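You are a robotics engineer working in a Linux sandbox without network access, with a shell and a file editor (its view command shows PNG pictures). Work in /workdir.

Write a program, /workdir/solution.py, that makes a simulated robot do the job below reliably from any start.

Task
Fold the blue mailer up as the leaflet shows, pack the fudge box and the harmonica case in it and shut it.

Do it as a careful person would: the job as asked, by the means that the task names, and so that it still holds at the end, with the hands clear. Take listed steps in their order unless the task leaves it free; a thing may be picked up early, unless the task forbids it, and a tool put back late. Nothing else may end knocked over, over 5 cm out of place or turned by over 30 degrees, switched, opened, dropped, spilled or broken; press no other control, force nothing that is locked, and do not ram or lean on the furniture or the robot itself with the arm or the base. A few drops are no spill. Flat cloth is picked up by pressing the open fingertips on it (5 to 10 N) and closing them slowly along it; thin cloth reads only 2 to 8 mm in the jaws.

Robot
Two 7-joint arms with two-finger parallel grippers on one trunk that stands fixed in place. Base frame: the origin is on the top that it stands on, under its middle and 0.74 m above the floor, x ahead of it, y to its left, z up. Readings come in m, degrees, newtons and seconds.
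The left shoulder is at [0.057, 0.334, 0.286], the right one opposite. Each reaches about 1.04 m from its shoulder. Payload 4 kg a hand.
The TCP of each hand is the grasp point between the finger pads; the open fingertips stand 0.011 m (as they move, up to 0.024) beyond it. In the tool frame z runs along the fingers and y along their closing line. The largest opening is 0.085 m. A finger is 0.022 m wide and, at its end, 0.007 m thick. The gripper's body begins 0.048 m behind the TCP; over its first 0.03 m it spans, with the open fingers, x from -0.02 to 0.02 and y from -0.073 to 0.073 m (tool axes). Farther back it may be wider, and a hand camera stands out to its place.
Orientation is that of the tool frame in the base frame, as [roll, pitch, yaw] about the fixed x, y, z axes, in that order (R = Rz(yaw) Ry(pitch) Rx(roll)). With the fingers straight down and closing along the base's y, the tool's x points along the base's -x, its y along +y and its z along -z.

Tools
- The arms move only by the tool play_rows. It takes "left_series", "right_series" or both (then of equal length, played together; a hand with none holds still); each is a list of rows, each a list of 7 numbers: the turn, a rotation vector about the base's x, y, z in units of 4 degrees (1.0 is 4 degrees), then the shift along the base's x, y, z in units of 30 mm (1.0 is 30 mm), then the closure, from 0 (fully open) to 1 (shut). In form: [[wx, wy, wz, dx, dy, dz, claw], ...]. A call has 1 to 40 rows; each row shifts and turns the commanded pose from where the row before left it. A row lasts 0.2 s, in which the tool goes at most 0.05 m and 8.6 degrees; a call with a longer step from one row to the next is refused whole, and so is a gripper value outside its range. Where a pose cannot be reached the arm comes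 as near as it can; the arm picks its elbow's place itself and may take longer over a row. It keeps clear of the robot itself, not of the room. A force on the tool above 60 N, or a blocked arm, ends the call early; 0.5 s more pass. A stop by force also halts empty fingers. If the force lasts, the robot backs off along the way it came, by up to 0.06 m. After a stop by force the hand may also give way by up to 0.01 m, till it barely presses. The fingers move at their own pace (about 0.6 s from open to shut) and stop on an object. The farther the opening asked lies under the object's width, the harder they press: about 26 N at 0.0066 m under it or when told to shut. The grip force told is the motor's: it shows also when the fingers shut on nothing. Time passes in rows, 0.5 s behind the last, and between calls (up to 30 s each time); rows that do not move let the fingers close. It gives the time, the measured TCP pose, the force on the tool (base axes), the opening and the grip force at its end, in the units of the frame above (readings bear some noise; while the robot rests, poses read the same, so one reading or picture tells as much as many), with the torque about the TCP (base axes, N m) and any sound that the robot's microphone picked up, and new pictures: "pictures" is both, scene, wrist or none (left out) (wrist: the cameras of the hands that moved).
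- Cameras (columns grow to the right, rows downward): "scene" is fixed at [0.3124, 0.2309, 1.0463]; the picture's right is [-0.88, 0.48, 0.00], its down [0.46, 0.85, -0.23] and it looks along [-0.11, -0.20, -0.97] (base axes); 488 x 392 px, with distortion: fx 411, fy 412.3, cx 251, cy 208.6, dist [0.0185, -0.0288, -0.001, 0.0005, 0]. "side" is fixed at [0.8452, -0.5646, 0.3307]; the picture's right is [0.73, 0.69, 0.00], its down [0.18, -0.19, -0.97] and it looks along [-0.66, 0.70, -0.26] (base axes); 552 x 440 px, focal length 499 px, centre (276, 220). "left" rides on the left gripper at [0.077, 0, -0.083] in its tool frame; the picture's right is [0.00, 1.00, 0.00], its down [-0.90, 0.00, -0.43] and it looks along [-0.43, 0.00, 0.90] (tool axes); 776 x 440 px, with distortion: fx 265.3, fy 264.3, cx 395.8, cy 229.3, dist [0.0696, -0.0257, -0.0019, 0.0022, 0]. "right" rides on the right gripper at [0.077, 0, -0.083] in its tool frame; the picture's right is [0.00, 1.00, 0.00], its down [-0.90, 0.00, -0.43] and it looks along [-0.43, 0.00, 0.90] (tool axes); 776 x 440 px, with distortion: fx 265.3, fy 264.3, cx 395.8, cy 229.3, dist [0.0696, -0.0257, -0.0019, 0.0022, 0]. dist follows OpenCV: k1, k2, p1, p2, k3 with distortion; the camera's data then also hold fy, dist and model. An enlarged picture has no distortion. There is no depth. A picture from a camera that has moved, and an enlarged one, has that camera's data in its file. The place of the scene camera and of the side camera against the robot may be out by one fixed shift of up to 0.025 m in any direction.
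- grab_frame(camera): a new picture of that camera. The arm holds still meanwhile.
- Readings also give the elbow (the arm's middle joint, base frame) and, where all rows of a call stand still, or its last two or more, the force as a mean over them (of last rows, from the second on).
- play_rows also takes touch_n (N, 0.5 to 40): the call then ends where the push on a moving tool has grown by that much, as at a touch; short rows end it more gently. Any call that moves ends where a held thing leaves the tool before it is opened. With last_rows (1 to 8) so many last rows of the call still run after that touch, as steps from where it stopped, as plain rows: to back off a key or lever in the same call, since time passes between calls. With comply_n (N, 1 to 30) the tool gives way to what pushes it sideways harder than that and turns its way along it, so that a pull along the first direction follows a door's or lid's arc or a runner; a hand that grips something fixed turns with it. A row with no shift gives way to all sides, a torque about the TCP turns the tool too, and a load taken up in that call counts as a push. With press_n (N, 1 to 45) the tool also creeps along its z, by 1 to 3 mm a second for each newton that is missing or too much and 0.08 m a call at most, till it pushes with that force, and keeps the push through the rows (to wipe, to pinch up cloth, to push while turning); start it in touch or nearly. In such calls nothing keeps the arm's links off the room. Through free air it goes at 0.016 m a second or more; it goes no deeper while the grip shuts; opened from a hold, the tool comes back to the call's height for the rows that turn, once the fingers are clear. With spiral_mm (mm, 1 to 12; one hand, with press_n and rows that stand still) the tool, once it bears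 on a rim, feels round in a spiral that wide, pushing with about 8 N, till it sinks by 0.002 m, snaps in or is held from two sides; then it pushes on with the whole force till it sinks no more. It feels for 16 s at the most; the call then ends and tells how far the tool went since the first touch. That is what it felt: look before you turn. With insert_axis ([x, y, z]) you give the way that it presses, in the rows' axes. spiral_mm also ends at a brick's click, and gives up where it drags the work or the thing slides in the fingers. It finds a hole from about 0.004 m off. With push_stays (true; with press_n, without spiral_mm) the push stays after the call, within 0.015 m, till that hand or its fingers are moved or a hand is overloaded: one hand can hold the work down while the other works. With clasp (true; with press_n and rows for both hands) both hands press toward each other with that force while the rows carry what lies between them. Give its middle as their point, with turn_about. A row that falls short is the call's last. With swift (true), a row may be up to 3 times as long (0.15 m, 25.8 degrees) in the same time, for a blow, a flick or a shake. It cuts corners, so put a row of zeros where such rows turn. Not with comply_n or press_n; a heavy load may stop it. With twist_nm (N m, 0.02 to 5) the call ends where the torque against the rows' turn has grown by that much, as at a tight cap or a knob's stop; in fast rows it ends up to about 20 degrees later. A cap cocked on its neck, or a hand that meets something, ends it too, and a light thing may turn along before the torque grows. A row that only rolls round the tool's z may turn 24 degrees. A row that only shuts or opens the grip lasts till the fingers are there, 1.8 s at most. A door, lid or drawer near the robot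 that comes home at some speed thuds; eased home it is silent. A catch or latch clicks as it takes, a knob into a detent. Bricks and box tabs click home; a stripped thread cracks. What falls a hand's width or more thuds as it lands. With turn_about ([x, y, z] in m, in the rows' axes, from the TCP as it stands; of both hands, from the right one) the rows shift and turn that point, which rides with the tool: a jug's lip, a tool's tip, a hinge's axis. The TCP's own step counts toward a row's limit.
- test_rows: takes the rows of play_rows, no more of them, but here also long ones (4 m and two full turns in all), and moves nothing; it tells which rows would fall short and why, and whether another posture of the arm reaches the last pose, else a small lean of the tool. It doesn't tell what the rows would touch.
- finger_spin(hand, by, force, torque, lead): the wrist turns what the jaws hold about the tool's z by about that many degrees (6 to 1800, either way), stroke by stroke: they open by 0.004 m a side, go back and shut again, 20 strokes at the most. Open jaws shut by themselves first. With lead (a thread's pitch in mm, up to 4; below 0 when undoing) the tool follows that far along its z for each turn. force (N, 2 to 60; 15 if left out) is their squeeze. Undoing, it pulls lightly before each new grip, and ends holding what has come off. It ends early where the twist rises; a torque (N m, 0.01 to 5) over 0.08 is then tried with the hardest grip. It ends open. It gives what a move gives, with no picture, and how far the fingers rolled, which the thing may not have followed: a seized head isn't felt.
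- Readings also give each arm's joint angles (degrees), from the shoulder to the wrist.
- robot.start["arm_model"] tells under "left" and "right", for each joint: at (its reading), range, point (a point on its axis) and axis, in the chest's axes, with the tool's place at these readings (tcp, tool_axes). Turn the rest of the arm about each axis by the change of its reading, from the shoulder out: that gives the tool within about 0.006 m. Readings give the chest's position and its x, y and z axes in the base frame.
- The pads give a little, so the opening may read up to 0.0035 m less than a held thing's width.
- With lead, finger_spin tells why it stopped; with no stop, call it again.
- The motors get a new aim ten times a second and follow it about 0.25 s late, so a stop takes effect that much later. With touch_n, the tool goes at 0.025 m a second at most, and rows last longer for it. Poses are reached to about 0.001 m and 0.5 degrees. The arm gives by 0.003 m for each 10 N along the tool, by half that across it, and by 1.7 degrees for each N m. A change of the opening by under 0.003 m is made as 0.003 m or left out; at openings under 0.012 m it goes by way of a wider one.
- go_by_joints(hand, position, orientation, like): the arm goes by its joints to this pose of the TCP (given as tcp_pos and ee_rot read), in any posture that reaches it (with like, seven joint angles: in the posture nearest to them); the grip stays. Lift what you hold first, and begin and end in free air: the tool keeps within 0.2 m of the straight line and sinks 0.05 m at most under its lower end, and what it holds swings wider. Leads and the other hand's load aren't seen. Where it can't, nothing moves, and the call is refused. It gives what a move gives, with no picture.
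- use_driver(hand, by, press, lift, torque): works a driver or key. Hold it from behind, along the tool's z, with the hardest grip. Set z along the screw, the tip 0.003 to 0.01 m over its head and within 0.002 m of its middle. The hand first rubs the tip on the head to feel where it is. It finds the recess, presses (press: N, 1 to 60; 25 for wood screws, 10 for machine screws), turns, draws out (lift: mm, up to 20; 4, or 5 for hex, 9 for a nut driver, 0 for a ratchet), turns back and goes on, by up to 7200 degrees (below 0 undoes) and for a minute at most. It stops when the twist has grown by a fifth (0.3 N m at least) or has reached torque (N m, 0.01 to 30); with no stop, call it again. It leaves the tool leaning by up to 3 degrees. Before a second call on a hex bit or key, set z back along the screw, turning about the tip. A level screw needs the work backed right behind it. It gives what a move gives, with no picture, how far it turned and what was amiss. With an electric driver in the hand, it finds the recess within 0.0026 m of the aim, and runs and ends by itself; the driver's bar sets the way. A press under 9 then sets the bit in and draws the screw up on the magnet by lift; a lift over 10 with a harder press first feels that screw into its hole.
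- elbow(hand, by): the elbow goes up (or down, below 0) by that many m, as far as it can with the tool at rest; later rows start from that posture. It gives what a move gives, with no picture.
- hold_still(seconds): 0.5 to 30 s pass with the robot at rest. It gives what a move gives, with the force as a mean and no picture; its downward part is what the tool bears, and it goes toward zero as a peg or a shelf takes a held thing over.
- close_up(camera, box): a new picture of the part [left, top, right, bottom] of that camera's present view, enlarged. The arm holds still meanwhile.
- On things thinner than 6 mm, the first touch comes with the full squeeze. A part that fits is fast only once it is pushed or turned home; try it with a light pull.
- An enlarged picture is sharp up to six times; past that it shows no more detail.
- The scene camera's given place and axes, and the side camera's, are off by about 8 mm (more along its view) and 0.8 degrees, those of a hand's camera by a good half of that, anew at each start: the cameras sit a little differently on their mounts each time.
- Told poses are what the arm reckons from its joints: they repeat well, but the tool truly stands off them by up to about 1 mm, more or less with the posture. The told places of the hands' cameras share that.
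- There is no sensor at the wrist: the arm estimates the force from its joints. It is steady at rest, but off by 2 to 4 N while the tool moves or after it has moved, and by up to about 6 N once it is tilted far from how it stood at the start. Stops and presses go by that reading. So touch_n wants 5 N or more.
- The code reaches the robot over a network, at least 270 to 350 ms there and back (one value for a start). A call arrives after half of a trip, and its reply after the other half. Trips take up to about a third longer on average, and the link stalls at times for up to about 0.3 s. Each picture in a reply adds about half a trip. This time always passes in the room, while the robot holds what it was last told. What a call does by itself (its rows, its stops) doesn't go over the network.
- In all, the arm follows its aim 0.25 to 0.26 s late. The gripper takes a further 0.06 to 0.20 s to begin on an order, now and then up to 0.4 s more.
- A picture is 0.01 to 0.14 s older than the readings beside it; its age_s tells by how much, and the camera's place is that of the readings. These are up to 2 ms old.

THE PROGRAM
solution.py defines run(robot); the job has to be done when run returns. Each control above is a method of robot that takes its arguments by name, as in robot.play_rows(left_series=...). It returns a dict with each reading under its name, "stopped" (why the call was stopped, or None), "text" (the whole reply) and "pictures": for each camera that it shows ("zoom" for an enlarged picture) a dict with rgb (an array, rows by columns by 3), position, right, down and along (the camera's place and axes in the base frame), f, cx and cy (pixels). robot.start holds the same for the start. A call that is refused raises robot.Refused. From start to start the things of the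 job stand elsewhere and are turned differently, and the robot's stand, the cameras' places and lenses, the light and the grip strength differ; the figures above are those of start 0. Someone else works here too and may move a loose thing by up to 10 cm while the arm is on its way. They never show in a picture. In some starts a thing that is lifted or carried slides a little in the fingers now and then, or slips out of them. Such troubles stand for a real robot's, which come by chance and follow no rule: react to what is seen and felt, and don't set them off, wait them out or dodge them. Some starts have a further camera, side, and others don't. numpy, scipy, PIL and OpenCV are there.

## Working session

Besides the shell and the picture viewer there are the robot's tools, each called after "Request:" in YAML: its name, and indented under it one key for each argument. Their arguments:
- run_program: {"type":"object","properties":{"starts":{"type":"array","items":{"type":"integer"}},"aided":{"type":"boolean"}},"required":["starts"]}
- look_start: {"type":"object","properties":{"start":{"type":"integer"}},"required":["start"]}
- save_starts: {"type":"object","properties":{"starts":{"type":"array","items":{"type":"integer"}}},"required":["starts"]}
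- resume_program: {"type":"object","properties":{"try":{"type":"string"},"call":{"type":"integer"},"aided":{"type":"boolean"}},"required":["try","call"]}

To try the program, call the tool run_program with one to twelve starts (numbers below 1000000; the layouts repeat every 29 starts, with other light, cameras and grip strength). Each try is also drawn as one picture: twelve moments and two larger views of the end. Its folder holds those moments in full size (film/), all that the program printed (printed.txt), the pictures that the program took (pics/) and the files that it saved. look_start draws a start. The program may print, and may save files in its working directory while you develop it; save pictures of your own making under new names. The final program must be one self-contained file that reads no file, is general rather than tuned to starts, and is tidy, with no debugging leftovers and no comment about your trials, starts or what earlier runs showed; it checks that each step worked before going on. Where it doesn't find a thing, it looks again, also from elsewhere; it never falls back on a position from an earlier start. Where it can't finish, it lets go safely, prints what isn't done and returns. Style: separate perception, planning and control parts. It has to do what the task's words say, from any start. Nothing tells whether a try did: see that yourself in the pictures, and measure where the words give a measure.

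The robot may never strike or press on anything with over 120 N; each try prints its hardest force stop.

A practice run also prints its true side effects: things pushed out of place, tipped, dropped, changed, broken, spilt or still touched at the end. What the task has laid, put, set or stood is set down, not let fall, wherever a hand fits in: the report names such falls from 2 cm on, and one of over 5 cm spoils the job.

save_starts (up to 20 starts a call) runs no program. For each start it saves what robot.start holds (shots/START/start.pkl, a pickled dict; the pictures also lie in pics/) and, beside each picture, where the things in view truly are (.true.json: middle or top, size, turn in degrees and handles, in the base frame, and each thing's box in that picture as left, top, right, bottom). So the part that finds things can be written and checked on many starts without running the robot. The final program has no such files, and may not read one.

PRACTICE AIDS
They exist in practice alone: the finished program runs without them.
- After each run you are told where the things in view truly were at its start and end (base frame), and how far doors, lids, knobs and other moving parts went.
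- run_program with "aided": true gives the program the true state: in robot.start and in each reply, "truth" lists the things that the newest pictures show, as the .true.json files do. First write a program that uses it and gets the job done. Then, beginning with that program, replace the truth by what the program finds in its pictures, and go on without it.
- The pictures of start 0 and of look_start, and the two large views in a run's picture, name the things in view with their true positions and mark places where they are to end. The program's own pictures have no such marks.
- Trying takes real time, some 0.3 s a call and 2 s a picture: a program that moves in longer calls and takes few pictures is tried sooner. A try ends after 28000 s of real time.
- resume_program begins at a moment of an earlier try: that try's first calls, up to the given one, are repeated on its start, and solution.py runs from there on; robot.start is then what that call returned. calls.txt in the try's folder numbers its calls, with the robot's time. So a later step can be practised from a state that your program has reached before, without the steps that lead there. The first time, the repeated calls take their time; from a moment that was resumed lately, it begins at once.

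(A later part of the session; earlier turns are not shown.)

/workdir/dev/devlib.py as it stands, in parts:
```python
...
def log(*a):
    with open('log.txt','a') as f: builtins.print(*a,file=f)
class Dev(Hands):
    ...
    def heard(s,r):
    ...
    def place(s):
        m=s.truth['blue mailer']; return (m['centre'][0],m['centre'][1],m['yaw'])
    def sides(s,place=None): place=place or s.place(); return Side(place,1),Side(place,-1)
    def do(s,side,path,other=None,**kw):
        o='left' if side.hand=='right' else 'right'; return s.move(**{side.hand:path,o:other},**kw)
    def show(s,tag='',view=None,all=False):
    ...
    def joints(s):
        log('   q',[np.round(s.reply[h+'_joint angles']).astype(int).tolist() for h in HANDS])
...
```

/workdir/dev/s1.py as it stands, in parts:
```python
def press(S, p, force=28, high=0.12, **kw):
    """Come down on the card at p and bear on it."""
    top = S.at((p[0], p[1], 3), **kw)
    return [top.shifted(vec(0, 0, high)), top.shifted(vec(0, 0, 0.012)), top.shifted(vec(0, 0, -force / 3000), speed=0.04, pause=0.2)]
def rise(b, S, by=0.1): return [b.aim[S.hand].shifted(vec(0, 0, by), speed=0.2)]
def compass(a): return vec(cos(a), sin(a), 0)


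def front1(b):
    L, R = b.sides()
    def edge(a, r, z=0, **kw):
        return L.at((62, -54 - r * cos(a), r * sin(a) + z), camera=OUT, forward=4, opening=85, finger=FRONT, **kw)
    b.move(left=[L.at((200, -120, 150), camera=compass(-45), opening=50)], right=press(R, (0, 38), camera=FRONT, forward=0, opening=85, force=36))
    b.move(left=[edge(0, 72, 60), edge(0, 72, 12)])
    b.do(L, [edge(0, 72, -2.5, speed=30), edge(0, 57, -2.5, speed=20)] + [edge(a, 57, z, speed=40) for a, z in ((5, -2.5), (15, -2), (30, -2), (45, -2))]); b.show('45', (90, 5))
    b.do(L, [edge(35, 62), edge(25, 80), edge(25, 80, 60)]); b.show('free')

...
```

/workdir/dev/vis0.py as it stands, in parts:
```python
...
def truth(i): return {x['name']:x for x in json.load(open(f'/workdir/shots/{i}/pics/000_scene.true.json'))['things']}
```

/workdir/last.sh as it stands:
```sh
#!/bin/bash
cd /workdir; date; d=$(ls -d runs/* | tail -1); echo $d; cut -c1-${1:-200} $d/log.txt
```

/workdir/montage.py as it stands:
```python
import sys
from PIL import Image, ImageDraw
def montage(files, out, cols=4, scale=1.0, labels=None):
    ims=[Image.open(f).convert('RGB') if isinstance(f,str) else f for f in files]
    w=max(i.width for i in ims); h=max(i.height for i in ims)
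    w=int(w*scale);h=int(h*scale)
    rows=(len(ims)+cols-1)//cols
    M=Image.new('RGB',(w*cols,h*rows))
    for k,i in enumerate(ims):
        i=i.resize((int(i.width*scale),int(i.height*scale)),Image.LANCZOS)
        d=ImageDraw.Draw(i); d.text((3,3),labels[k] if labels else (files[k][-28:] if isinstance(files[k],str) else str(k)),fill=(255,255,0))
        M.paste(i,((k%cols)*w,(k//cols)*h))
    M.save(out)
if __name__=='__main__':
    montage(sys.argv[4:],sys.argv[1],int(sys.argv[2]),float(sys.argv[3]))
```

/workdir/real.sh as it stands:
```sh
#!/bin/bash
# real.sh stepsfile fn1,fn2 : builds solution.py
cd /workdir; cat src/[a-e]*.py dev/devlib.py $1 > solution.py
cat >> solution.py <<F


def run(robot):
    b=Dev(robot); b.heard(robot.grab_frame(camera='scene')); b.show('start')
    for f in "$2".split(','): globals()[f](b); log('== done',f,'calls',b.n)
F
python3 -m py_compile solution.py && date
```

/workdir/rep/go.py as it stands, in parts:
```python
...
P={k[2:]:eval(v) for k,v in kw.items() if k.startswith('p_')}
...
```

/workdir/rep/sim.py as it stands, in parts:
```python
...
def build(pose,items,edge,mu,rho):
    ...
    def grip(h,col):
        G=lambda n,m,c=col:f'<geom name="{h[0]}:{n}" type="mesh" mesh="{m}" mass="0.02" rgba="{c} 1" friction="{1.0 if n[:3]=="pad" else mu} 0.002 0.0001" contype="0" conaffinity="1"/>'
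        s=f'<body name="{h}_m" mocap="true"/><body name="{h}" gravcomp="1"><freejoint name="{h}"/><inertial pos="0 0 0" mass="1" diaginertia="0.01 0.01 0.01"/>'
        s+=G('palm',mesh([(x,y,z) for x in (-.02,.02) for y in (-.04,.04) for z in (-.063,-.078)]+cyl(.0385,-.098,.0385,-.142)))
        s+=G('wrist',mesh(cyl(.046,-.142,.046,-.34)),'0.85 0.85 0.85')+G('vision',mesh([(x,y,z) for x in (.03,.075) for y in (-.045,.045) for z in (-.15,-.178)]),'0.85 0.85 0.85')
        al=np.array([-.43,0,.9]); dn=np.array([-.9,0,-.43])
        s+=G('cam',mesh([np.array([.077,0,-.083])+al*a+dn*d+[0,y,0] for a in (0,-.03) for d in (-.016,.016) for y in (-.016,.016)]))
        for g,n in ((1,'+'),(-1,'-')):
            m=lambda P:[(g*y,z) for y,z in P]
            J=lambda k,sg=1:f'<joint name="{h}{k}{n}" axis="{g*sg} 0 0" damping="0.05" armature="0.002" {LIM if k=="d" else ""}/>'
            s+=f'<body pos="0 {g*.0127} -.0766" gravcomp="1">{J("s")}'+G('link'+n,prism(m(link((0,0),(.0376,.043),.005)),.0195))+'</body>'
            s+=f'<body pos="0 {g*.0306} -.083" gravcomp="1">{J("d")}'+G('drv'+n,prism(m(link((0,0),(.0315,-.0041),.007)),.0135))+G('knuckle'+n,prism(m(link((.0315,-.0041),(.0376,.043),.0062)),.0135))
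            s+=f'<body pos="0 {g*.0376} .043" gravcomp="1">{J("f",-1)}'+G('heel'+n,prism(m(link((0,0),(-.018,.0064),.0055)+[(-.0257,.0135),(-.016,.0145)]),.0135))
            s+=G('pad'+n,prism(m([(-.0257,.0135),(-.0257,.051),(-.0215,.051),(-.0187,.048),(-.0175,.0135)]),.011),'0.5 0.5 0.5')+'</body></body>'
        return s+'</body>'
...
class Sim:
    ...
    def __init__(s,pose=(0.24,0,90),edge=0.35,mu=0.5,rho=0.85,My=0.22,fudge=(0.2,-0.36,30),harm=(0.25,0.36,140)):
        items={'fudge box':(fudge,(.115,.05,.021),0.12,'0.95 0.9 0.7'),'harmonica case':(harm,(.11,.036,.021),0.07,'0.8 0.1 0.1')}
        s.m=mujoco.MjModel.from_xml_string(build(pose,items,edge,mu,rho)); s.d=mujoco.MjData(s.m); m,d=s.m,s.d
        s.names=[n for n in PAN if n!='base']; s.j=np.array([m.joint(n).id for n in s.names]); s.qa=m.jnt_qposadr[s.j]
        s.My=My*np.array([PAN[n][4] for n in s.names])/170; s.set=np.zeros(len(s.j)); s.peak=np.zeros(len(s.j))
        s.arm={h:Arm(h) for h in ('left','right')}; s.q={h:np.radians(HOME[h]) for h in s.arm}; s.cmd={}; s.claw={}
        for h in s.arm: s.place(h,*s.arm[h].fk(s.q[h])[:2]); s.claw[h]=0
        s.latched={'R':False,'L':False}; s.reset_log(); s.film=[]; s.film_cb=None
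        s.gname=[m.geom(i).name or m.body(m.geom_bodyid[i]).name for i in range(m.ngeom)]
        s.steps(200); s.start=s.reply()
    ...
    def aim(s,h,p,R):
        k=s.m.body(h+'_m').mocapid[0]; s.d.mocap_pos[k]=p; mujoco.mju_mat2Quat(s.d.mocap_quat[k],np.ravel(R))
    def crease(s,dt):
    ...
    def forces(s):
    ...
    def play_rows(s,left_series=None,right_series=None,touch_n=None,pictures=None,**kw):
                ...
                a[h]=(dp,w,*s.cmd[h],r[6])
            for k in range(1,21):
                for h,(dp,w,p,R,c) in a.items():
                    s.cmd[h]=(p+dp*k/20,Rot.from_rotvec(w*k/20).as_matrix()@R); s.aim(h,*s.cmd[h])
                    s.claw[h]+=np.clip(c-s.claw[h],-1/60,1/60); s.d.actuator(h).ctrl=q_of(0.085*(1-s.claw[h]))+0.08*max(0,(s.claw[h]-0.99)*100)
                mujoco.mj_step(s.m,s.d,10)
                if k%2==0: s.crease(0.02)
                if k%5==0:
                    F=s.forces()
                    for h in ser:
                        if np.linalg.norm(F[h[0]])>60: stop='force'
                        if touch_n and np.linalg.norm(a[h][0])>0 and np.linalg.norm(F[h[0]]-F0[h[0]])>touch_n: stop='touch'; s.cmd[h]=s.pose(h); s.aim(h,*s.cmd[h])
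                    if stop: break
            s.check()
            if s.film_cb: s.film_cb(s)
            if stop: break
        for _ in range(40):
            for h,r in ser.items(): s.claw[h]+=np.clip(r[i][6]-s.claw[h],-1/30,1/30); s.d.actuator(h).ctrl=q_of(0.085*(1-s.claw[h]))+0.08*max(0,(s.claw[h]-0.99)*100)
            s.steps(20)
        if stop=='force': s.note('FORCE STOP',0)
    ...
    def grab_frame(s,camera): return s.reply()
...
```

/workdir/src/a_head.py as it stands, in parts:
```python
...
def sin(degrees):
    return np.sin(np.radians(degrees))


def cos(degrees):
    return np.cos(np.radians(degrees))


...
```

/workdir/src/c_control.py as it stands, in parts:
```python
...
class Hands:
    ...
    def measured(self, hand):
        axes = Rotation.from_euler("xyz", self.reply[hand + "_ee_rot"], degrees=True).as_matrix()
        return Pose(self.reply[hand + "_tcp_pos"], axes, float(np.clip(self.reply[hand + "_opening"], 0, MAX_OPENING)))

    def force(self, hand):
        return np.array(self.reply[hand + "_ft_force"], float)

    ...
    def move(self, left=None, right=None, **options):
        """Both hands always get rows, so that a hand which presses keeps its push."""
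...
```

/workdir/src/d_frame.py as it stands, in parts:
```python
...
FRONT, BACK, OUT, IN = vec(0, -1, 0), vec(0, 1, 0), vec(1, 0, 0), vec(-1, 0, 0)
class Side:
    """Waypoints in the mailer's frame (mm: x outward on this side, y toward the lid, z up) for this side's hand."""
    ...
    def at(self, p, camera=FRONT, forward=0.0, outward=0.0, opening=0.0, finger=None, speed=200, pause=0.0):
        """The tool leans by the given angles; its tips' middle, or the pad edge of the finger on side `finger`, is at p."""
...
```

View /workdir/v/a.png

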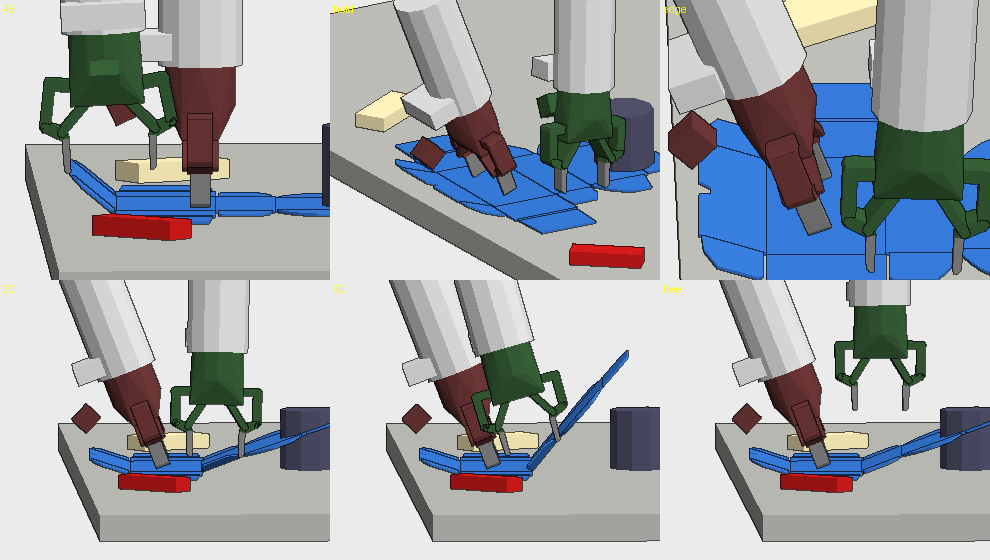

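```bash
cd /workdir; python3 - <<'E'
s=open('dev/s1.py').read()
s=s[:s.index('def front1')]+'''
STD = P.get('std', (0.25, -0.005, 90))
def front(b):
    L, R = b.sides()
    def edge(a, r, z=0, **kw):
        return L.at((40, -54 - r * cos(a), r * sin(a) + z), camera=OUT, forward=6, opening=55, finger=FRONT, **kw)
    def push(a, r=50, z=0, **kw):
        return L.at((30, -54 - r * cos(a) - 8, r * sin(a) + 1 + z), camera=FRONT, forward=20, opening=0, **kw)
    b.move(left=[L.at((200, -130, 150), camera=compass(-45), opening=55)], right=press(R, (0, 38), camera=BACK, forward=-12, opening=85, force=34))
    b.move(left=[edge(0, 72, 60), edge(0, 72, 12)])
    b.do(L, [edge(0, 72, -2.5, speed=30), edge(0, 57, -2.5, speed=20)] + [edge(a, 57, z, speed=40) for a, z in ((5, -2.5), (15, -2), (30, -2), (50, -2))]); b.show('45')
    b.do(L, [edge(35, 62), edge(25, 80), edge(25, 80, 50), push(20, 85, 50), push(9, 80), push(9, 68)]); b.show('free', (90, 5))
    b.do(L, [push(a, r, speed=50) for a, r in ((20, 58), (35, 54), (50, 52), (70, 50), (90, 50), (105, 50), (120, 50), (130, 50))] + [push(P.get('fa', 144), 50, speed=30, pause=3.6)]); b.show('over', (90, 5))
    b.do(L, [push(a, 52, speed=80) for a in (120, 100, 80, 65)] + [push(65, 52, 70)]); b.show('free')
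    b.move(right=rise(b, R, 0.06) + [R.at((170, -20, 150), camera=IN, opening=85, forward=10)])

def carry(b):
    L, R = b.sides()
    def pinch(S, z, opening, t=8, **kw):
        return S.at((35, -54 - z * sin(t), z * cos(t) + 1.5), camera=OUT, forward=t, opening=opening, **kw)
    b.move(left=[pinch(L, 100, 50), pinch(L, 38, 50, speed=80), pinch(L, 38, 20, speed=40), pinch(L, 38, 0, speed=20, pause=0.6)]); b.show('pinch', (90, 5))
    G = Side(STD, 1)
    b.move(left=[pinch(G, 38, 0, speed=60)]); b.show('carried')
    b.move(left=[pinch(G, 38, 40, speed=20), pinch(G, 100, 40)]); b.show('let go')

def back1(b):
    L, R = b.sides()
    def edge(a, r, z=0, lean=-6, **kw):
        return L.at((111, 54 + r * cos(a), r * sin(a) + z), camera=compass(183), forward=lean, outward=-3, opening=55, finger=BACK, **kw)
    b.move(left=[L.at((190, -70, 130), camera=FRONT, opening=55, forward=10)])
    b.move(left=[L.at((190, 0, 130), camera=compass(-140), opening=55, forward=10), edge(0, 66, 90), edge(0, 66, 12)], right=press(R, (5, 0), camera=FRONT, forward=18, opening=85, force=34)); b.show('hold', (60, 20, .5)); b.joints()
    b.do(L, [edge(0, 66, -2, speed=30), edge(0, 53, -2, speed=20)]); b.show('edge')
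    b.do(L, [edge(a, r, z, le, speed=40) for a, r, z, le in ((5, 53, -2, -6), (15, 53, -2, -6), (30, 53, -2, -4), (45, 53, -2, 3), (60, 53, -2, 10))] + [edge(70, 53, -2, 14, speed=40, pause=2)]); b.show('up', (90, 5, .5))
    b.do(L, [edge(55, 54, -2, 8), edge(45, 55, -2, 3), edge(35, 60, -2, 0), edge(28, 64, 0, 0), edge(28, 64, 70, 0)]); b.show('free', (90, 5, .5))

def back2(b):
    L, R = b.sides()
    def edge(a, r, z=0, roll=-40, lean=0, x=104, **kw):
        return L.at((x, 54 + r * cos(a) + 11, r * sin(a) + z), camera=compass(roll), forward=lean, opening=0, **kw)
    b.move(right=[R.at((5, -30, 110), camera=FRONT, forward=18, opening=85)] + press(R, (198, -15), camera=FRONT, forward=25, outward=4, opening=30, force=32, high=0.11)); b.show('hold2', (-60, 20, .6))
    b.move(left=[L.at((130, 70, 150), camera=FRONT, opening=0), edge(27, 165, 50), edge(27, 165, -20)]); b.show('behind', (90, 5, .5)); b.joints()
    for a, r, z, ro in ((27, 150, -20, -40), (40, 148, -20, -35), (55, 146, -20, -25), (70, 145, -20, -10), (90, 125, 0, 0)):
        b.do(L, [edge(a, r, z, ro, speed=60)]); b.show(f'{a}', (90, 5, .5) if a in (55,) else None)
    b.do(L, [edge(a, r, roll=0, speed=80) for a, r in ((105, 118), (120, 112), (135, 110))] + [edge(P.get('ba', 150), 110, roll=0, speed=30, pause=3.6)]); b.show('over', (90, 5, .5))
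    b.do(L, [edge(a, 120, roll=0, speed=100) for a in (135, 120, 105, 90, 75)]+[edge(72, 125, roll=0, x=135, z=40)]); b.show('free', (60, 20, .5)); b.joints()
'''
open('dev/s1.py','w').write(s)
E
python3 rep/go.py dev/s1.py fn=park,front,carry,back1 save=k1 cols=3 pose=0.217,-0.021,88 p_std=0.22,-0.005,90| cut -c1-200; cp v/a.png v/b.png; python3 rep/go.py dev/s1.py fn=back2 load=k1 save=k2 | cut -c1-200; python3 montage.py v/a.png 1 0.8 v/b.png v/a.png
```

```text
   q [[2, 10, -34, 119, 7, 53, -39], [2, 10, -34, 119, 7, 53, -39]]
45 t=15 M=215,-21,2/88/0 FW=44 l[14,1,9] r[-4,0,35]
       r:pad+>base=19 r:pad->base=19 l:pad+>table=24 l:pad+>FW=26 | ! hand-post=10
free t=19 M=215,-21,1/88/0 FW=20 l[0,0,0] r[-3,0,35]
       r:pad+>base=18 r:pad->base=17 l:pad+>FW=17 | ! hand-post=10
over t=27 M=214,-20,2/89/0 FW=139 LFE=-4 RFE=-4 l[12,0,3] r[-3,0,34]
       r:pad+>base=18 r:pad->base=18 l:pad+>FW=9 l:pad->FW=6 | ! hand-post=10
free t=30 M=214,-20,2/89/0 FW=79 LFE=-1 RFE=-1 l[0,0,0] r[3,0,28]
       r:pad+>base=18 r:pad->base=18 l:pad+>FW=6 l:pad->FW=4 | ! hand-post=10
pinch t=38 M=214,-20,2/89/0 FW=82 l[0,0,1] r[0,0,0]
       r:pad+>base=14 r:pad->base=14 l:pad+>FW=28 l:pad->FW=39 | ! hand-post=13
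carried t=39 M=220,-5,2/90/0  l[0,0,1] r[0,0,0]
       l:pad+>FW=29 l:pad->FW=29 | ! 
let go t=40 M=220,-5,2/90/0 FW=79 l[0,0,0] r[0,0,0]
       l:pad+>FW=26 l:pad->FW=25 | ! 
hold t=48 M=220,-5,1/90/0 FW=75 l[0,0,0] r[-1,0,40]
       r:pad+>base=21 r:pad->base=21 | ! hand-hand=0 left j4=2
   q [[58, 33, -31, 143, 67, 25, -64], [33, 48, -26, 113, 9, 34, -61]]
edge t=50 M=221,-5,1/90/0  l[-16,0,6] r[0,0,39]
       r:pad+>base=21 r:pad->base=21 l:pad+>table=16 l:pad+>RBE=11 | ! left j4=1
up t=55 M=224,-6,1/88/0 BW=19 lid=-2 l[0,0,0] r[4,-1,38]
       l:pad+>table=6 r:pad+>base=22 r:pad->base=21 l:pad+>RBE=24 | ! left j4=2 hand-hand=-6
free t=57 M=223,-6,1/88/0 BW=21 FW=73 l[0,0,0] r[3,0,39]
       r:pad+>base=19 r:pad->base=20 | ! hand-hand=0
wall 12s
hold2 t=61 M=224,-6,2/88/0 FW=71 l[0,0,0] r[3,1,47]
       r:pad+>base=20 r:pad->base=20 r:pad+>LIW=49 | ! 
behind t=66 M=227,-6,2/88/0  l[0,0,0] r[-8,-1,16]
       r:pad+>LIW=49 | ! left j4=2
   q [[87, 19, -17, 143, 17, 20, -168], [-2, 45, -26, 129, 9, 32, -32]]
27 t=67 M=231,-6,2/87/0  l[-4,4,1] r[3,-4,48]
       r:pad+>LIW=49 l:pad+>RLW=10 | ! left j4=1
40 t=68 M=237,-6,2/85/0 BW=28 lid=1 RLW=2 l[-2,3,1] r[2,-1,48]
       l:pad+>RLW=11 r:pad+>LIW=48 | ! left j4=2
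55 t=70 M=246,-6,2/83/0 BW=34 lid=6 l[-4,6,3] r[2,-1,46]
       l:pad+>RLW=12 r:pad+>LIW=48 | ! left j4=4
70 t=71 M=254,-8,2/81/0 BW=20 lid=4 l[0,0,0] r[2,-2,47]
       l:pad+>RLW=18 r:pad+>LIW=47 | ! 
90 t=73 M=255,-7,2/81/0  l[0,0,0] r[2,-1,46]
       r:pad+>LIW=48 | ! 
over t=80 M=259,-7,2/80/0 RLW=-0 l[0,0,0] r[2,0,48]
       r:pad+>LIW=49 | ! 
free t=83 M=261,-7,2/80/0  l[0,0,0] r[2,0,48]
       r:pad+>LIW=49 | ! 
   q [[59, -3, -12, 136, -1, 47, -159], [-2, 45, -26, 129, 9, 32, -32]]
wall 4s
```

View /workdir/v/a.png

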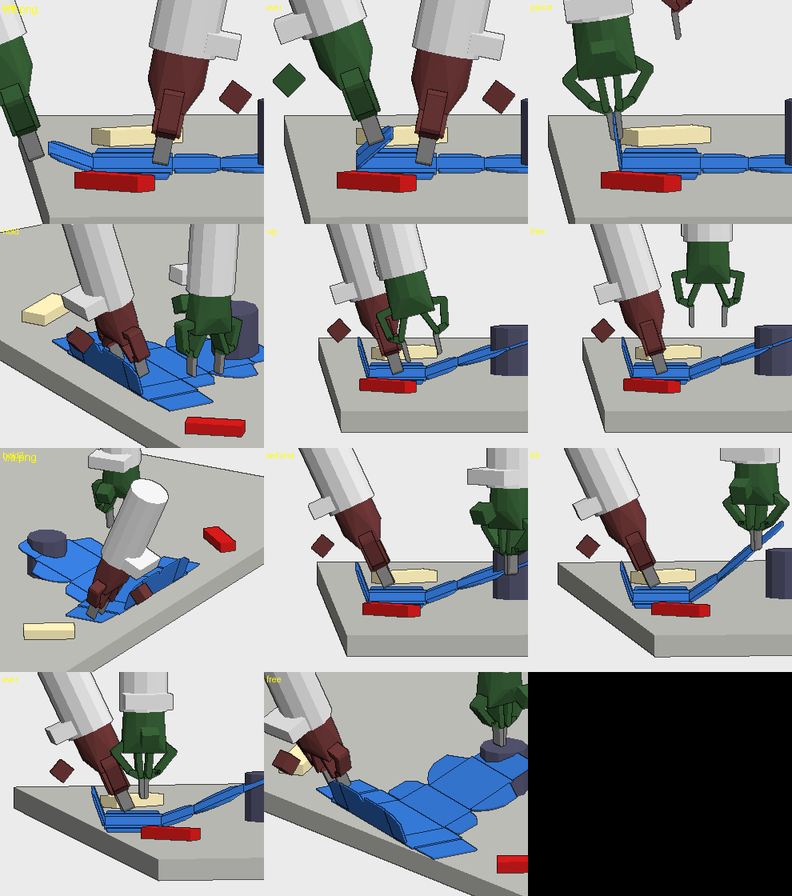

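```bash
cd /workdir; python3 - <<'E'
s=open('rep/sim.py').read()
s=s.replace('{1.0 if n[:3]=="pad" else mu}','{0.75 if n[:3]=="pad" else mu}')
s=s.replace("s.d.mocap_pos[k]=p;","s.d.mocap_pos[k]=p+s.off[h];").replace("s.cmd={}; s.claw={}","s.cmd={}; s.claw={}; s.off={h:np.zeros(3) for h in s.arm}")
s=s.replace("""                    F=s.forces()
                    for h in ser:
""","""                    F=s.forces()
                    for h in ser:
                        z=s.cmd[h][1][:,2]; f=F[h[0]]; s.off[h]+=0.25*((f-z*(f@z))*0.00018-s.off[h])
""")
open('rep/sim.py','w').write(s)
s=open('dev/s1.py').read()
s=s[:s.index('def back2')]+'''
def back2(b):
    L, R = b.sides()
    def edge(a, r, z=0, roll=-40, lean=0, x=104, **kw):
        return L.at((x, 54 + r * cos(a) + 11, r * sin(a) + z), camera=compass(roll), forward=lean, opening=0, **kw)
    b.move(left=[L.at((150, 70, 150), camera=FRONT, opening=0), edge(25, 165, 70), edge(25, 165, -25)]); b.show('behind', (90, 5, .5)); b.joints()
    for a, r, z, ro in ((25, 150, -22, -40), (40, 149, -22, -35), (55, 146, -20, -25), (70, 145, -20, -10), (90, 125, 0, 0)):
        b.do(L, [edge(a, r, z, ro, speed=60)]); b.show(f'{a}', (90, 5, .5) if a in (55,) else None)
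    b.do(L, [edge(90, 125, roll=0, pause=2), edge(70, 130, roll=-5, speed=80), edge(50, 135, -10, roll=-20, speed=80)]); b.show('eased')
    b.move(right=[R.at((5, -30, 110), camera=FRONT, forward=18, opening=85)] + press(R, (198, -15), camera=FRONT, forward=25, outward=2, opening=30, force=26, high=0.11)); b.show('hold2', (-60, 20, .6))
    b.do(L, [edge(a, r, roll=ro, speed=80) for a, r, ro in ((70, 128, -5), (90, 122, 0), (105, 118, 0), (120, 112, 0), (135, 110, 0))] + [edge(P.get('ba', 150), 110, roll=0, speed=30, pause=3.6)]); b.show('over', (90, 5, .5))
    b.do(L, [edge(a, 120, roll=0, speed=100) for a in (135, 120, 105, 90, 75)]+[edge(72, 125, roll=0, x=135, z=40)]); b.show('free', (60, 20, .5)); b.joints()
'''
s=s.replace("edge(0, 53, -2, speed=20)","edge(0, 54, -2, speed=20)").replace("((5, 53, -2, -6), (15, 53, -2, -6), (30, 53, -2, -4), (45, 53, -2, 3), (60, 53, -2, 10))] + [edge(70, 53, -2, 14, speed=40, pause=2)]","((5, 54, -2, -6), (15, 54, -2, -6), (30, 53, -2, -4), (45, 53, -2, 3))] + [edge(60, 53, -2, 10, speed=40, pause=2)]").replace("edge(55, 54, -2, 8), edge(45, 55","edge(45, 55")
open('dev/s1.py','w').write(s)
E
python3 rep/go.py dev/s1.py fn=park,front,carry,back1 save=k1 cols=3 pose=0.217,-0.021,88 p_std=0.22,-0.015,90| cut -c1-200 | tail -9; python3 rep/go.py dev/s1.py fn=back2 load=k1 save=k2 | cut -c1-200; sed -i "s/P.get('std', (0.25, -0.005, 90))/P.get('std', (0.22, -0.015, 90))/" dev/s1.py; ./real.sh dev/s1.py park,front,carry,back1,back2
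```

```text
       r:pad+>base=20 r:pad->base=20 | ! hand-hand=19 left j4=4
   q [[58, 34, -33, 141, 65, 27, -63], [32, 48, -26, 114, 9, 33, -60]]
edge t=50 M=220,-15,1/90/0  l[-12,0,7] r[2,0,37]
       r:pad+>base=20 r:pad->base=20 l:pad+>table=17 l:pad+>RBE=7 | ! left j4=3
up t=54 M=222,-15,2/89/0 BW=15 FW=73 lid=-2 l[0,0,0] r[3,0,37]
       l:pad+>table=7 r:pad+>base=20 r:pad->base=20 l:pad+>RBE=19 | ! left j4=4 hand-hand=0
free t=56 M=222,-15,1/89/0  l[0,0,0] r[3,0,38]
       r:pad+>base=19 r:pad->base=20 | ! hand-hand=16
wall 12s
behind t=61 M=221,-15,1/89/0  l[0,0,0] r[2,1,38]
       r:pad+>base=20 r:pad->base=20 | ! left j7=2
   q [[88, 22, -17, 141, 21, 18, -173], [32, 48, -26, 114, 9, 33, -60]]
25 t=62 M=221,-15,1/89/0  l[0,0,0] r[2,0,38]
       r:pad+>base=19 r:pad->base=19 | ! left j7=3 left j4=3
40 t=64 M=221,-15,1/89/0  l[0,0,0] r[1,0,37]
       r:pad+>base=19 r:pad->base=19 | ! left j4=3
55 t=65 M=221,-15,1/89/0  l[0,0,0] r[1,0,37]
       r:pad+>base=18 r:pad->base=19 | ! 
70 t=67 M=221,-15,1/89/0  l[0,0,0] r[1,0,37]
       r:pad+>base=18 r:pad->base=18 | ! 
90 t=69 M=221,-15,1/89/0  l[0,0,0] r[1,0,37]
       r:pad+>base=18 r:pad->base=19 | ! 
eased t=73 M=221,-15,2/89/0  l[0,0,0] r[0,-1,3]
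       r:pad+>base=20 r:pad->base=20 | ! 
hold2 t=77 M=222,-15,2/89/0  l[0,0,0] r[4,1,35]
       r:pad+>base=9 r:pad->base=9 r:pad+>LIW=35 r:pad->LIW=4 | ! 
over t=85 M=227,-14,2/88/0  l[0,0,0] r[1,0,38]
       r:pad+>LIW=34 r:pad->LIW=5 | ! 
free t=88 M=229,-14,2/87/0  l[0,0,0] r[1,0,39]
       r:pad+>LIW=34 r:pad->LIW=5 | ! 
   q [[57, -1, -16, 134, -1, 47, -162], [-1, 44, -25, 128, 11, 34, -34]]
wall 4s
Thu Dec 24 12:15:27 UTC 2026
```

Request:
run_program:
  starts: [12]
  aided: true

```text
start 12: the program ran to its end; ended at 104 s after 50 calls; force stops 0; side effects: gift box left inner is still touched; picture: runs/028_start12/film.png
truly, at the start (base frame, m): blue mailer middle [0.217, -0.021, 0.002], turned 88.0 degrees; fudge box middle [0.185, -0.355, 0.011], turned 39.0 degrees; blue mailer inside top [0.213, -0.021, 0.003], turned 88.0 degrees; harmonica case middle [0.286, 0.326, 0.011], turned 147.0 degrees; blue mailer left front ear middle [0.299, -0.132, 0.002], turned to -0.0 degrees (shut 90.0, open 0.0); blue mailer right front ear middle [0.305, 0.085, 0.002], turned to -0.0 degrees (shut 90.0, open 0.0); blue mailer left inner wall middle [0.212, -0.213, 0.002], turned to 0.0 degrees (shut 90.0, open 0.0); blue mailer left wall top middle [0.213, -0.178, 0.002], turned to 0.0 degrees (shut 90.0, open 0.0); blue mailer right inner wall middle [0.223, 0.171, 0.002], turned to 0.0 degrees (shut 90.0, open 0.0); blue mailer right wall top middle [0.222, 0.136, 0.002], turned to 0.0 degrees (shut 90.0, open 0.0); blue mailer right outer wall middle [0.221, 0.1, 0.002], turned to -0.0 degrees (shut 90.0, open 0.0); blue mailer front wall middle [0.303, -0.024, 0.002], turned to 0.0 degrees (shut 90.0, open 0.0); blue mailer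 left outer wall middle [0.214, -0.142, 0.002], turned to -0.0 degrees (shut 90.0, open 0.0); blue mailer right back ear middle [0.135, 0.09, 0.002], turned to 0.0 degrees (shut 90.0, open 0.0); blue mailer left back ear middle [0.129, -0.127, 0.002], turned to 0.0 degrees (shut 90.0, open 0.0)
truly, at the end (base frame, m): blue mailer middle [0.223, -0.014, 0.002], turned 89.0 degrees; fudge box middle [0.185, -0.355, 0.011], turned 39.0 degrees; blue mailer inside top [0.219, -0.013, 0.003], turned 89.0 degrees; harmonica case middle [0.286, 0.326, 0.011], turned 147.0 degrees; blue mailer left inner wall middle [0.219, -0.206, 0.001], turned to 0.5 degrees (shut 90.0, open 0.0); blue mailer left wall top middle [0.22, -0.17, 0.001], turned to -0.5 degrees (shut 90.0, open 0.0); blue mailer left outer wall middle [0.221, -0.134, 0.002], turned to -0.1 degrees (shut 90.0, open 0.0); blue mailer left front ear middle [0.281, -0.124, 0.032], turned to -0.8 degrees (shut 90.0, open 0.0); blue mailer left back ear middle [0.136, -0.12, 0.002], turned to 0.1 degrees (shut 90.0, open 0.0); blue mailer right back ear middle [0.141, 0.097, 0.002], turned to 0.0 degrees (shut 90.0, open 0.0); blue mailer right lid wing middle [0.054, 0.091, 0.002], turned to 0.1 degrees (shut 90.0, open 0.0); blue mailer front wall middle [0.283, -0.015, 0.033], turned to 80.0 degrees (shut 90.0, open 0.0); blue mailer right outer wall middle [0.226, 0.107, 0.002], turned to 0.5 degrees (shut 90.0, open 0.0); blue mailer right wall top middle [0.227, 0.143, 0.002], turned to -0.0 degrees (shut 90.0, open 0.0); blue mailer right inner wall middle [0.228, 0.179, 0.002], turned to -0.0 degrees (shut 90.0, open 0.0); blue mailer left lid wing middle [0.05, -0.111, 0.002], turned to 0.0 degrees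 (shut 90.0, open 0.0)
truly, parts that move: blue mailer left front ear turns from 90 (shut) to 0 (open) degrees: -0 at the start, -10.9 to -0 on the way, -0.8 at the end; blue mailer right front ear turns from 90 (shut) to 0 (open) degrees: -0 at the start, -10.9 to -0 on the way, -0.8 at the end; blue mailer left inner wall turns from 90 (shut) to 0 (open) degrees: 0 at the start, 0 to 0.5 on the way, 0.5 at the end; blue mailer left wall top turns from 90 (shut) to 0 (open) degrees: 0 at the start, -0.5 to 0 on the way, -0.5 at the end; blue mailer right inner wall turns from 90 (shut) to 0 (open) degrees: 0 at the start, 0 to 0 on the way, -0 at the end; blue mailer right wall top turns from 90 (shut) to 0 (open) degrees: 0 at the start, 0 to 0 on the way, -0 at the end; blue mailer right outer wall turns from 90 (shut) to 0 (open) degrees: -0 at the start, -0 to 0.8 on the way, 0.5 at the end; blue mailer front wall turns from 90 (shut) to 0 (open) degrees: 0 at the start, 0 to 140.2 on the way, 80 at the end
```

```bash
cd /workdir; ./last.sh; d=$(ls -d runs/* | tail -1); python3 montage.py v/b.png 4 0.45 $d/z*.png
```

```text
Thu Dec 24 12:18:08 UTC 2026
runs/028_start12
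start t=0 M=217,-21,2/88/0  l[0,0,0] r[0,0,0]
   q [[21, 8, -12, 120, 2, 52, -34], [-5, 12, -43, 119, 10, 53, -44]]
== done park calls 4
45 t=19 M=217,-21,2/89/0 FW=44 l[10,0,2] r[-1,-4,39]
free t=24 M=217,-21,2/89/0 FW=18 l[3,0,0] r[-1,-4,38]
over t=32 M=217,-21,2/89/0 FW=140 LFE=-11 RFE=-11 l[6,1,6] r[-1,-3,38]
free t=36 M=217,-20,2/89/0 FW=80 LFE=-1 RFE=-1 l[1,0,-1] r[-1,-4,38]
== done front calls 15
pinch t=44 M=218,-21,2/89/0 FW=82 l[1,-1,0] r[1,3,-1]
carried t=46 M=221,-15,2/90/0  l[0,-1,-1] r[1,3,-1]
let go t=48 M=221,-15,2/90/0 FW=80 l[1,0,-1] r[1,3,-1]
== done carry calls 21
hold t=56 M=221,-15,2/90/0  l[0,-1,-1] r[-3,-4,41]
   q [[72, 31, -13, 142, 50, 17, -46], [29, 47, -31, 114, 15, 35, -67]]
edge t=58 M=221,-15,2/90/0  l[-15,0,13] r[-3,-4,40]
up t=63 M=223,-14,2/89/0  l[1,0,1] r[-1,-1,38]
free t=66 M=223,-14,2/89/0  l[0,-1,-1] r[-1,-1,39]
== done back1 calls 30
behind t=72 M=223,-14,2/89/0  l[1,-1,0] r[-1,-1,38]
   q [[94, 22, -10, 142, 13, 17, -165], [30, 47, -31, 114, 15, 36, -67]]
25 t=73 M=223,-14,2/89/0  l[-1,-1,0] r[-1,-1,38]
40 t=75 M=223,-14,2/89/0  l[0,-1,-1] r[-2,-1,38]
55 t=77 M=223,-13,2/89/0  l[0,-1,-1] r[-1,-1,38]
70 t=79 M=223,-13,2/89/0  l[0,-1,-1] r[-1,-1,38]
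90 t=82 M=223,-13,2/89/0  l[-1,0,-1] r[-1,-1,38]
eased t=86 M=223,-13,2/89/0  l[1,0,-2] r[-1,0,38]
hold2 t=91 M=224,-14,2/89/0  l[1,-1,-1] r[-2,-1,44]
over t=99 M=224,-14,2/89/0  l[-1,-1,1] r[-2,-1,44]
free t=103 M=223,-14,2/89/0  l[1,-2,-1] r[-2,-2,44]
   q [[72, -2, -1, 135, 0, 46, -162], [-5, 44, -33, 128, 17, 38, -41]]
== done back2 calls 50
```

```bash
cd /workdir; sed -n 20,32p runs/028_start12/calls.txt; cat > dev/x2.py <<'E'

def ear_trials(b):
    L, R = b.sides()
    F = lambda: np.round(L.axes.T @ b.force('left')).astype(int).tolist()
    first = True
    for lean, out, op, x, r0, r1, z0 in [(-6,-3,55,111,66,54,-2),(-6,-3,85,111,64,54,-1),(-6,-3,85,116,65,54,-2),(-6,-3,85,120,65,53,-2),(-3,-3,85,108,63,55,-2)]:
        L, R = b.sides()
        def edge(a, r, z=0, **kw):
            return L.at((x, 54 + r * cos(a), r * sin(a) + z), camera=compass(183), forward=lean, outward=out, opening=op, finger=BACK, **kw)
        if first:
            b.move(left=[L.at((190, -70, 130), camera=FRONT, opening=55, forward=10)])
            b.move(left=[L.at((190, 0, 130), camera=compass(-140), opening=55, forward=10), edge(0, 66, 90), edge(0, 66, 12)], right=press(R, (0, -5), camera=FRONT, forward=18, opening=85, force=30)); first = False
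        b.do(L, [edge(0, r0, 12), edge(0, r0, z0, speed=30)]); f0 = F(); zz = b.measured('left').p[2] - b.aim['left'].p[2]
        b.do(L, [edge(0, r1, z0, speed=20)], pictures='wrist' if x == 111 and op == 55 else 'none'); f1 = F(); zz1 = b.measured('left').p[2] - b.aim['left'].p[2]
        b.do(L, [edge(a, r1, z, speed=30) for a, z in ((5, z0), (14, z0))]); f2 = F()
        b.heard(b.robot.grab_frame(camera='scene'))
        log(lean, out, op, x, r0, r1, z0, f0, round(zz * 1000, 1), f1, round(zz1 * 1000, 1), f2, [b.truth.get(n, {}).get('now') if n in b.seen else None for n in ('back wall', 'right back ear', 'left back ear')], b.place())
        b.do(L, [edge(3, r1, speed=40), edge(3, r0, speed=40)])
E
cat dev/s1.py dev/x2.py > dev/x.py; ./real.sh dev/x.py ear_trials
```

```text
20 47.8 s play_rows
21 48.1 s grab_frame
22 51.2 s play_rows
23 55.7 s play_rows
24 55.9 s close_up
25 58.2 s play_rows
26 58.4 s grab_frame
27 63.2 s play_rows
28 63.5 s close_up
29 65.5 s play_rows
30 65.8 s close_up
31 71.5 s play_rows
32 71.8 s close_up
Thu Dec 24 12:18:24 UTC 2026
```

Request:
resume_program:
  try: "028_start12"
  call: 20
  aided: true

```text
start 12: the program ran to its end; ended at 88 s after 29 calls; force stops 0; side effects: gift box is still touched; picture: runs/029_start12/film.png
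truly, at the start (base frame, m): blue mailer middle [0.217, -0.021, 0.002], turned 88.0 degrees; fudge box middle [0.185, -0.355, 0.011], turned 39.0 degrees; blue mailer inside top [0.213, -0.021, 0.003], turned 88.0 degrees; harmonica case middle [0.286, 0.326, 0.011], turned 147.0 degrees; blue mailer left front ear middle [0.299, -0.132, 0.002], turned to -0.0 degrees (shut 90.0, open 0.0); blue mailer right front ear middle [0.305, 0.085, 0.002], turned to -0.0 degrees (shut 90.0, open 0.0); blue mailer left inner wall middle [0.212, -0.213, 0.002], turned to 0.0 degrees (shut 90.0, open 0.0); blue mailer left wall top middle [0.213, -0.178, 0.002], turned to 0.0 degrees (shut 90.0, open 0.0); blue mailer right inner wall middle [0.223, 0.171, 0.002], turned to 0.0 degrees (shut 90.0, open 0.0); blue mailer right wall top middle [0.222, 0.136, 0.002], turned to 0.0 degrees (shut 90.0, open 0.0); blue mailer right outer wall middle [0.221, 0.1, 0.002], turned to -0.0 degrees (shut 90.0, open 0.0); blue mailer front wall middle [0.303, -0.024, 0.002], turned to 0.0 degrees (shut 90.0, open 0.0); blue mailer left outer wall middle [0.214, -0.142, 0.002], turned to -0.0 degrees (shut 90.0, open 0.0); blue mailer right back ear middle [0.135, 0.09, 0.002], turned to 0.0 degrees (shut 90.0, open 0.0); blue mailer left back ear middle [0.129, -0.127, 0.002], turned to 0.0 degrees (shut 90.0, open 0.0)
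truly, at the end (base frame, m): blue mailer middle [0.229, -0.011, 0.002], turned 85.0 degrees; fudge box middle [0.185, -0.355, 0.011], turned 39.0 degrees; blue mailer inside top [0.225, -0.011, 0.003], turned 85.0 degrees; harmonica case middle [0.286, 0.326, 0.011], turned 147.0 degrees; blue mailer right back ear middle [0.154, 0.105, 0.002], turned to 1.2 degrees (shut 90.0, open 0.0); blue mailer front wall middle [0.288, -0.017, 0.033], turned to 79.8 degrees (shut 90.0, open 0.0); blue mailer right outer wall middle [0.24, 0.109, 0.002], turned to 0.2 degrees (shut 90.0, open 0.0); blue mailer back wall middle [0.143, -0.003, 0.002], turned to 0.7 degrees (shut 90.0, open 0.0); blue mailer right wall top middle [0.244, 0.145, 0.002], turned to -0.0 degrees (shut 90.0, open 0.0); blue mailer right lid wing middle [0.068, 0.105, 0.002], turned to 0.0 degrees (shut 90.0, open 0.0); blue mailer right inner wall middle [0.247, 0.18, 0.002], turned to -0.0 degrees (shut 90.0, open 0.0); blue mailer left outer wall middle [0.218, -0.132, 0.002], turned to 0.0 degrees (shut 90.0, open 0.0); blue mailer left front ear middle [0.279, -0.125, 0.032], turned to -0.8 degrees (shut 90.0, open 0.0); blue mailer right front ear middle [0.299, 0.092, 0.032], turned to -0.8 degrees (shut 90.0, open 0.0); blue mailer left back ear middle [0.134, -0.111, 0.002], turned to 0.1 degrees (shut 90.0, open 0.0); blue mailer lid middle [0.058, 0.005, 0.002], turned to -0.9 degrees (shut 90.0, open 0.0)
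truly, parts that move: blue mailer left front ear turns from 90 (shut) to 0 (open) degrees: -0 at the start, -10.9 to -0 on the way, -0.8 at the end; blue mailer right front ear turns from 90 (shut) to 0 (open) degrees: -0 at the start, -10.9 to -0 on the way, -0.8 at the end; blue mailer left inner wall turns from 90 (shut) to 0 (open) degrees: 0 at the start, 0 to 0 on the way, -0 at the end; blue mailer left wall top turns from 90 (shut) to 0 (open) degrees: 0 at the start, 0 to 0 on the way, -0 at the end; blue mailer right inner wall turns from 90 (shut) to 0 (open) degrees: 0 at the start, 0 to 0 on the way, -0 at the end; blue mailer right wall top turns from 90 (shut) to 0 (open) degrees: 0 at the start, 0 to 0 on the way, -0 at the end; blue mailer right outer wall turns from 90 (shut) to 0 (open) degrees: -0 at the start, -0 to 0.8 on the way, 0.2 at the end; blue mailer front wall turns from 90 (shut) to 0 (open) degrees: 0 at the start, 0 to 140.2 on the way, 79.8 at the end
```

```bash
cd /workdir; ./last.sh; d=$(ls -d runs/* | tail -1); ls $d/pics | grep left
```

```text
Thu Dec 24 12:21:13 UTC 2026
runs/029_start12
start t=48 M=221,-15,2/90/0 FW=80 l[1,0,-1] r[1,3,-1]
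-6 -3 55 111 66 54 -2 [-1, 2, 11] 1.7 [0, 13, 12] 1.5 [1, 8, -4] [6.6, 4.7, 0.1] (0.223, -0.014, 89.0)
-6 -3 85 111 64 54 -1 [-3, 0, 6] 0.7 [-1, 13, 9] 0.6 [1, 9, -3] [7.3, 5.4, 0.1] (0.225, -0.013, 88.0)
-6 -3 85 116 65 54 -2 [-1, 1, 7] 1.5 [-2, 12, 12] 1.3 [2, 10, -3] [5.7, 5.5, 0.1] (0.226, -0.012, 87.0)
-6 -3 85 120 65 53 -2 [0, 2, 9] 1.0 [-1, 11, 15] 1.0 [0, 8, -3] [5.7, 7.2, 0.1] (0.228, -0.012, 86.0)
-3 -3 85 108 63 55 -2 [-1, 2, 11] 0.9 [-1, 11, 13] 1.3 [1, 8, -3] [7.5, 5.1, 0.1] (0.229, -0.011, 85.0)
== done ear_trials calls 30
035_left.json
035_left.png
```

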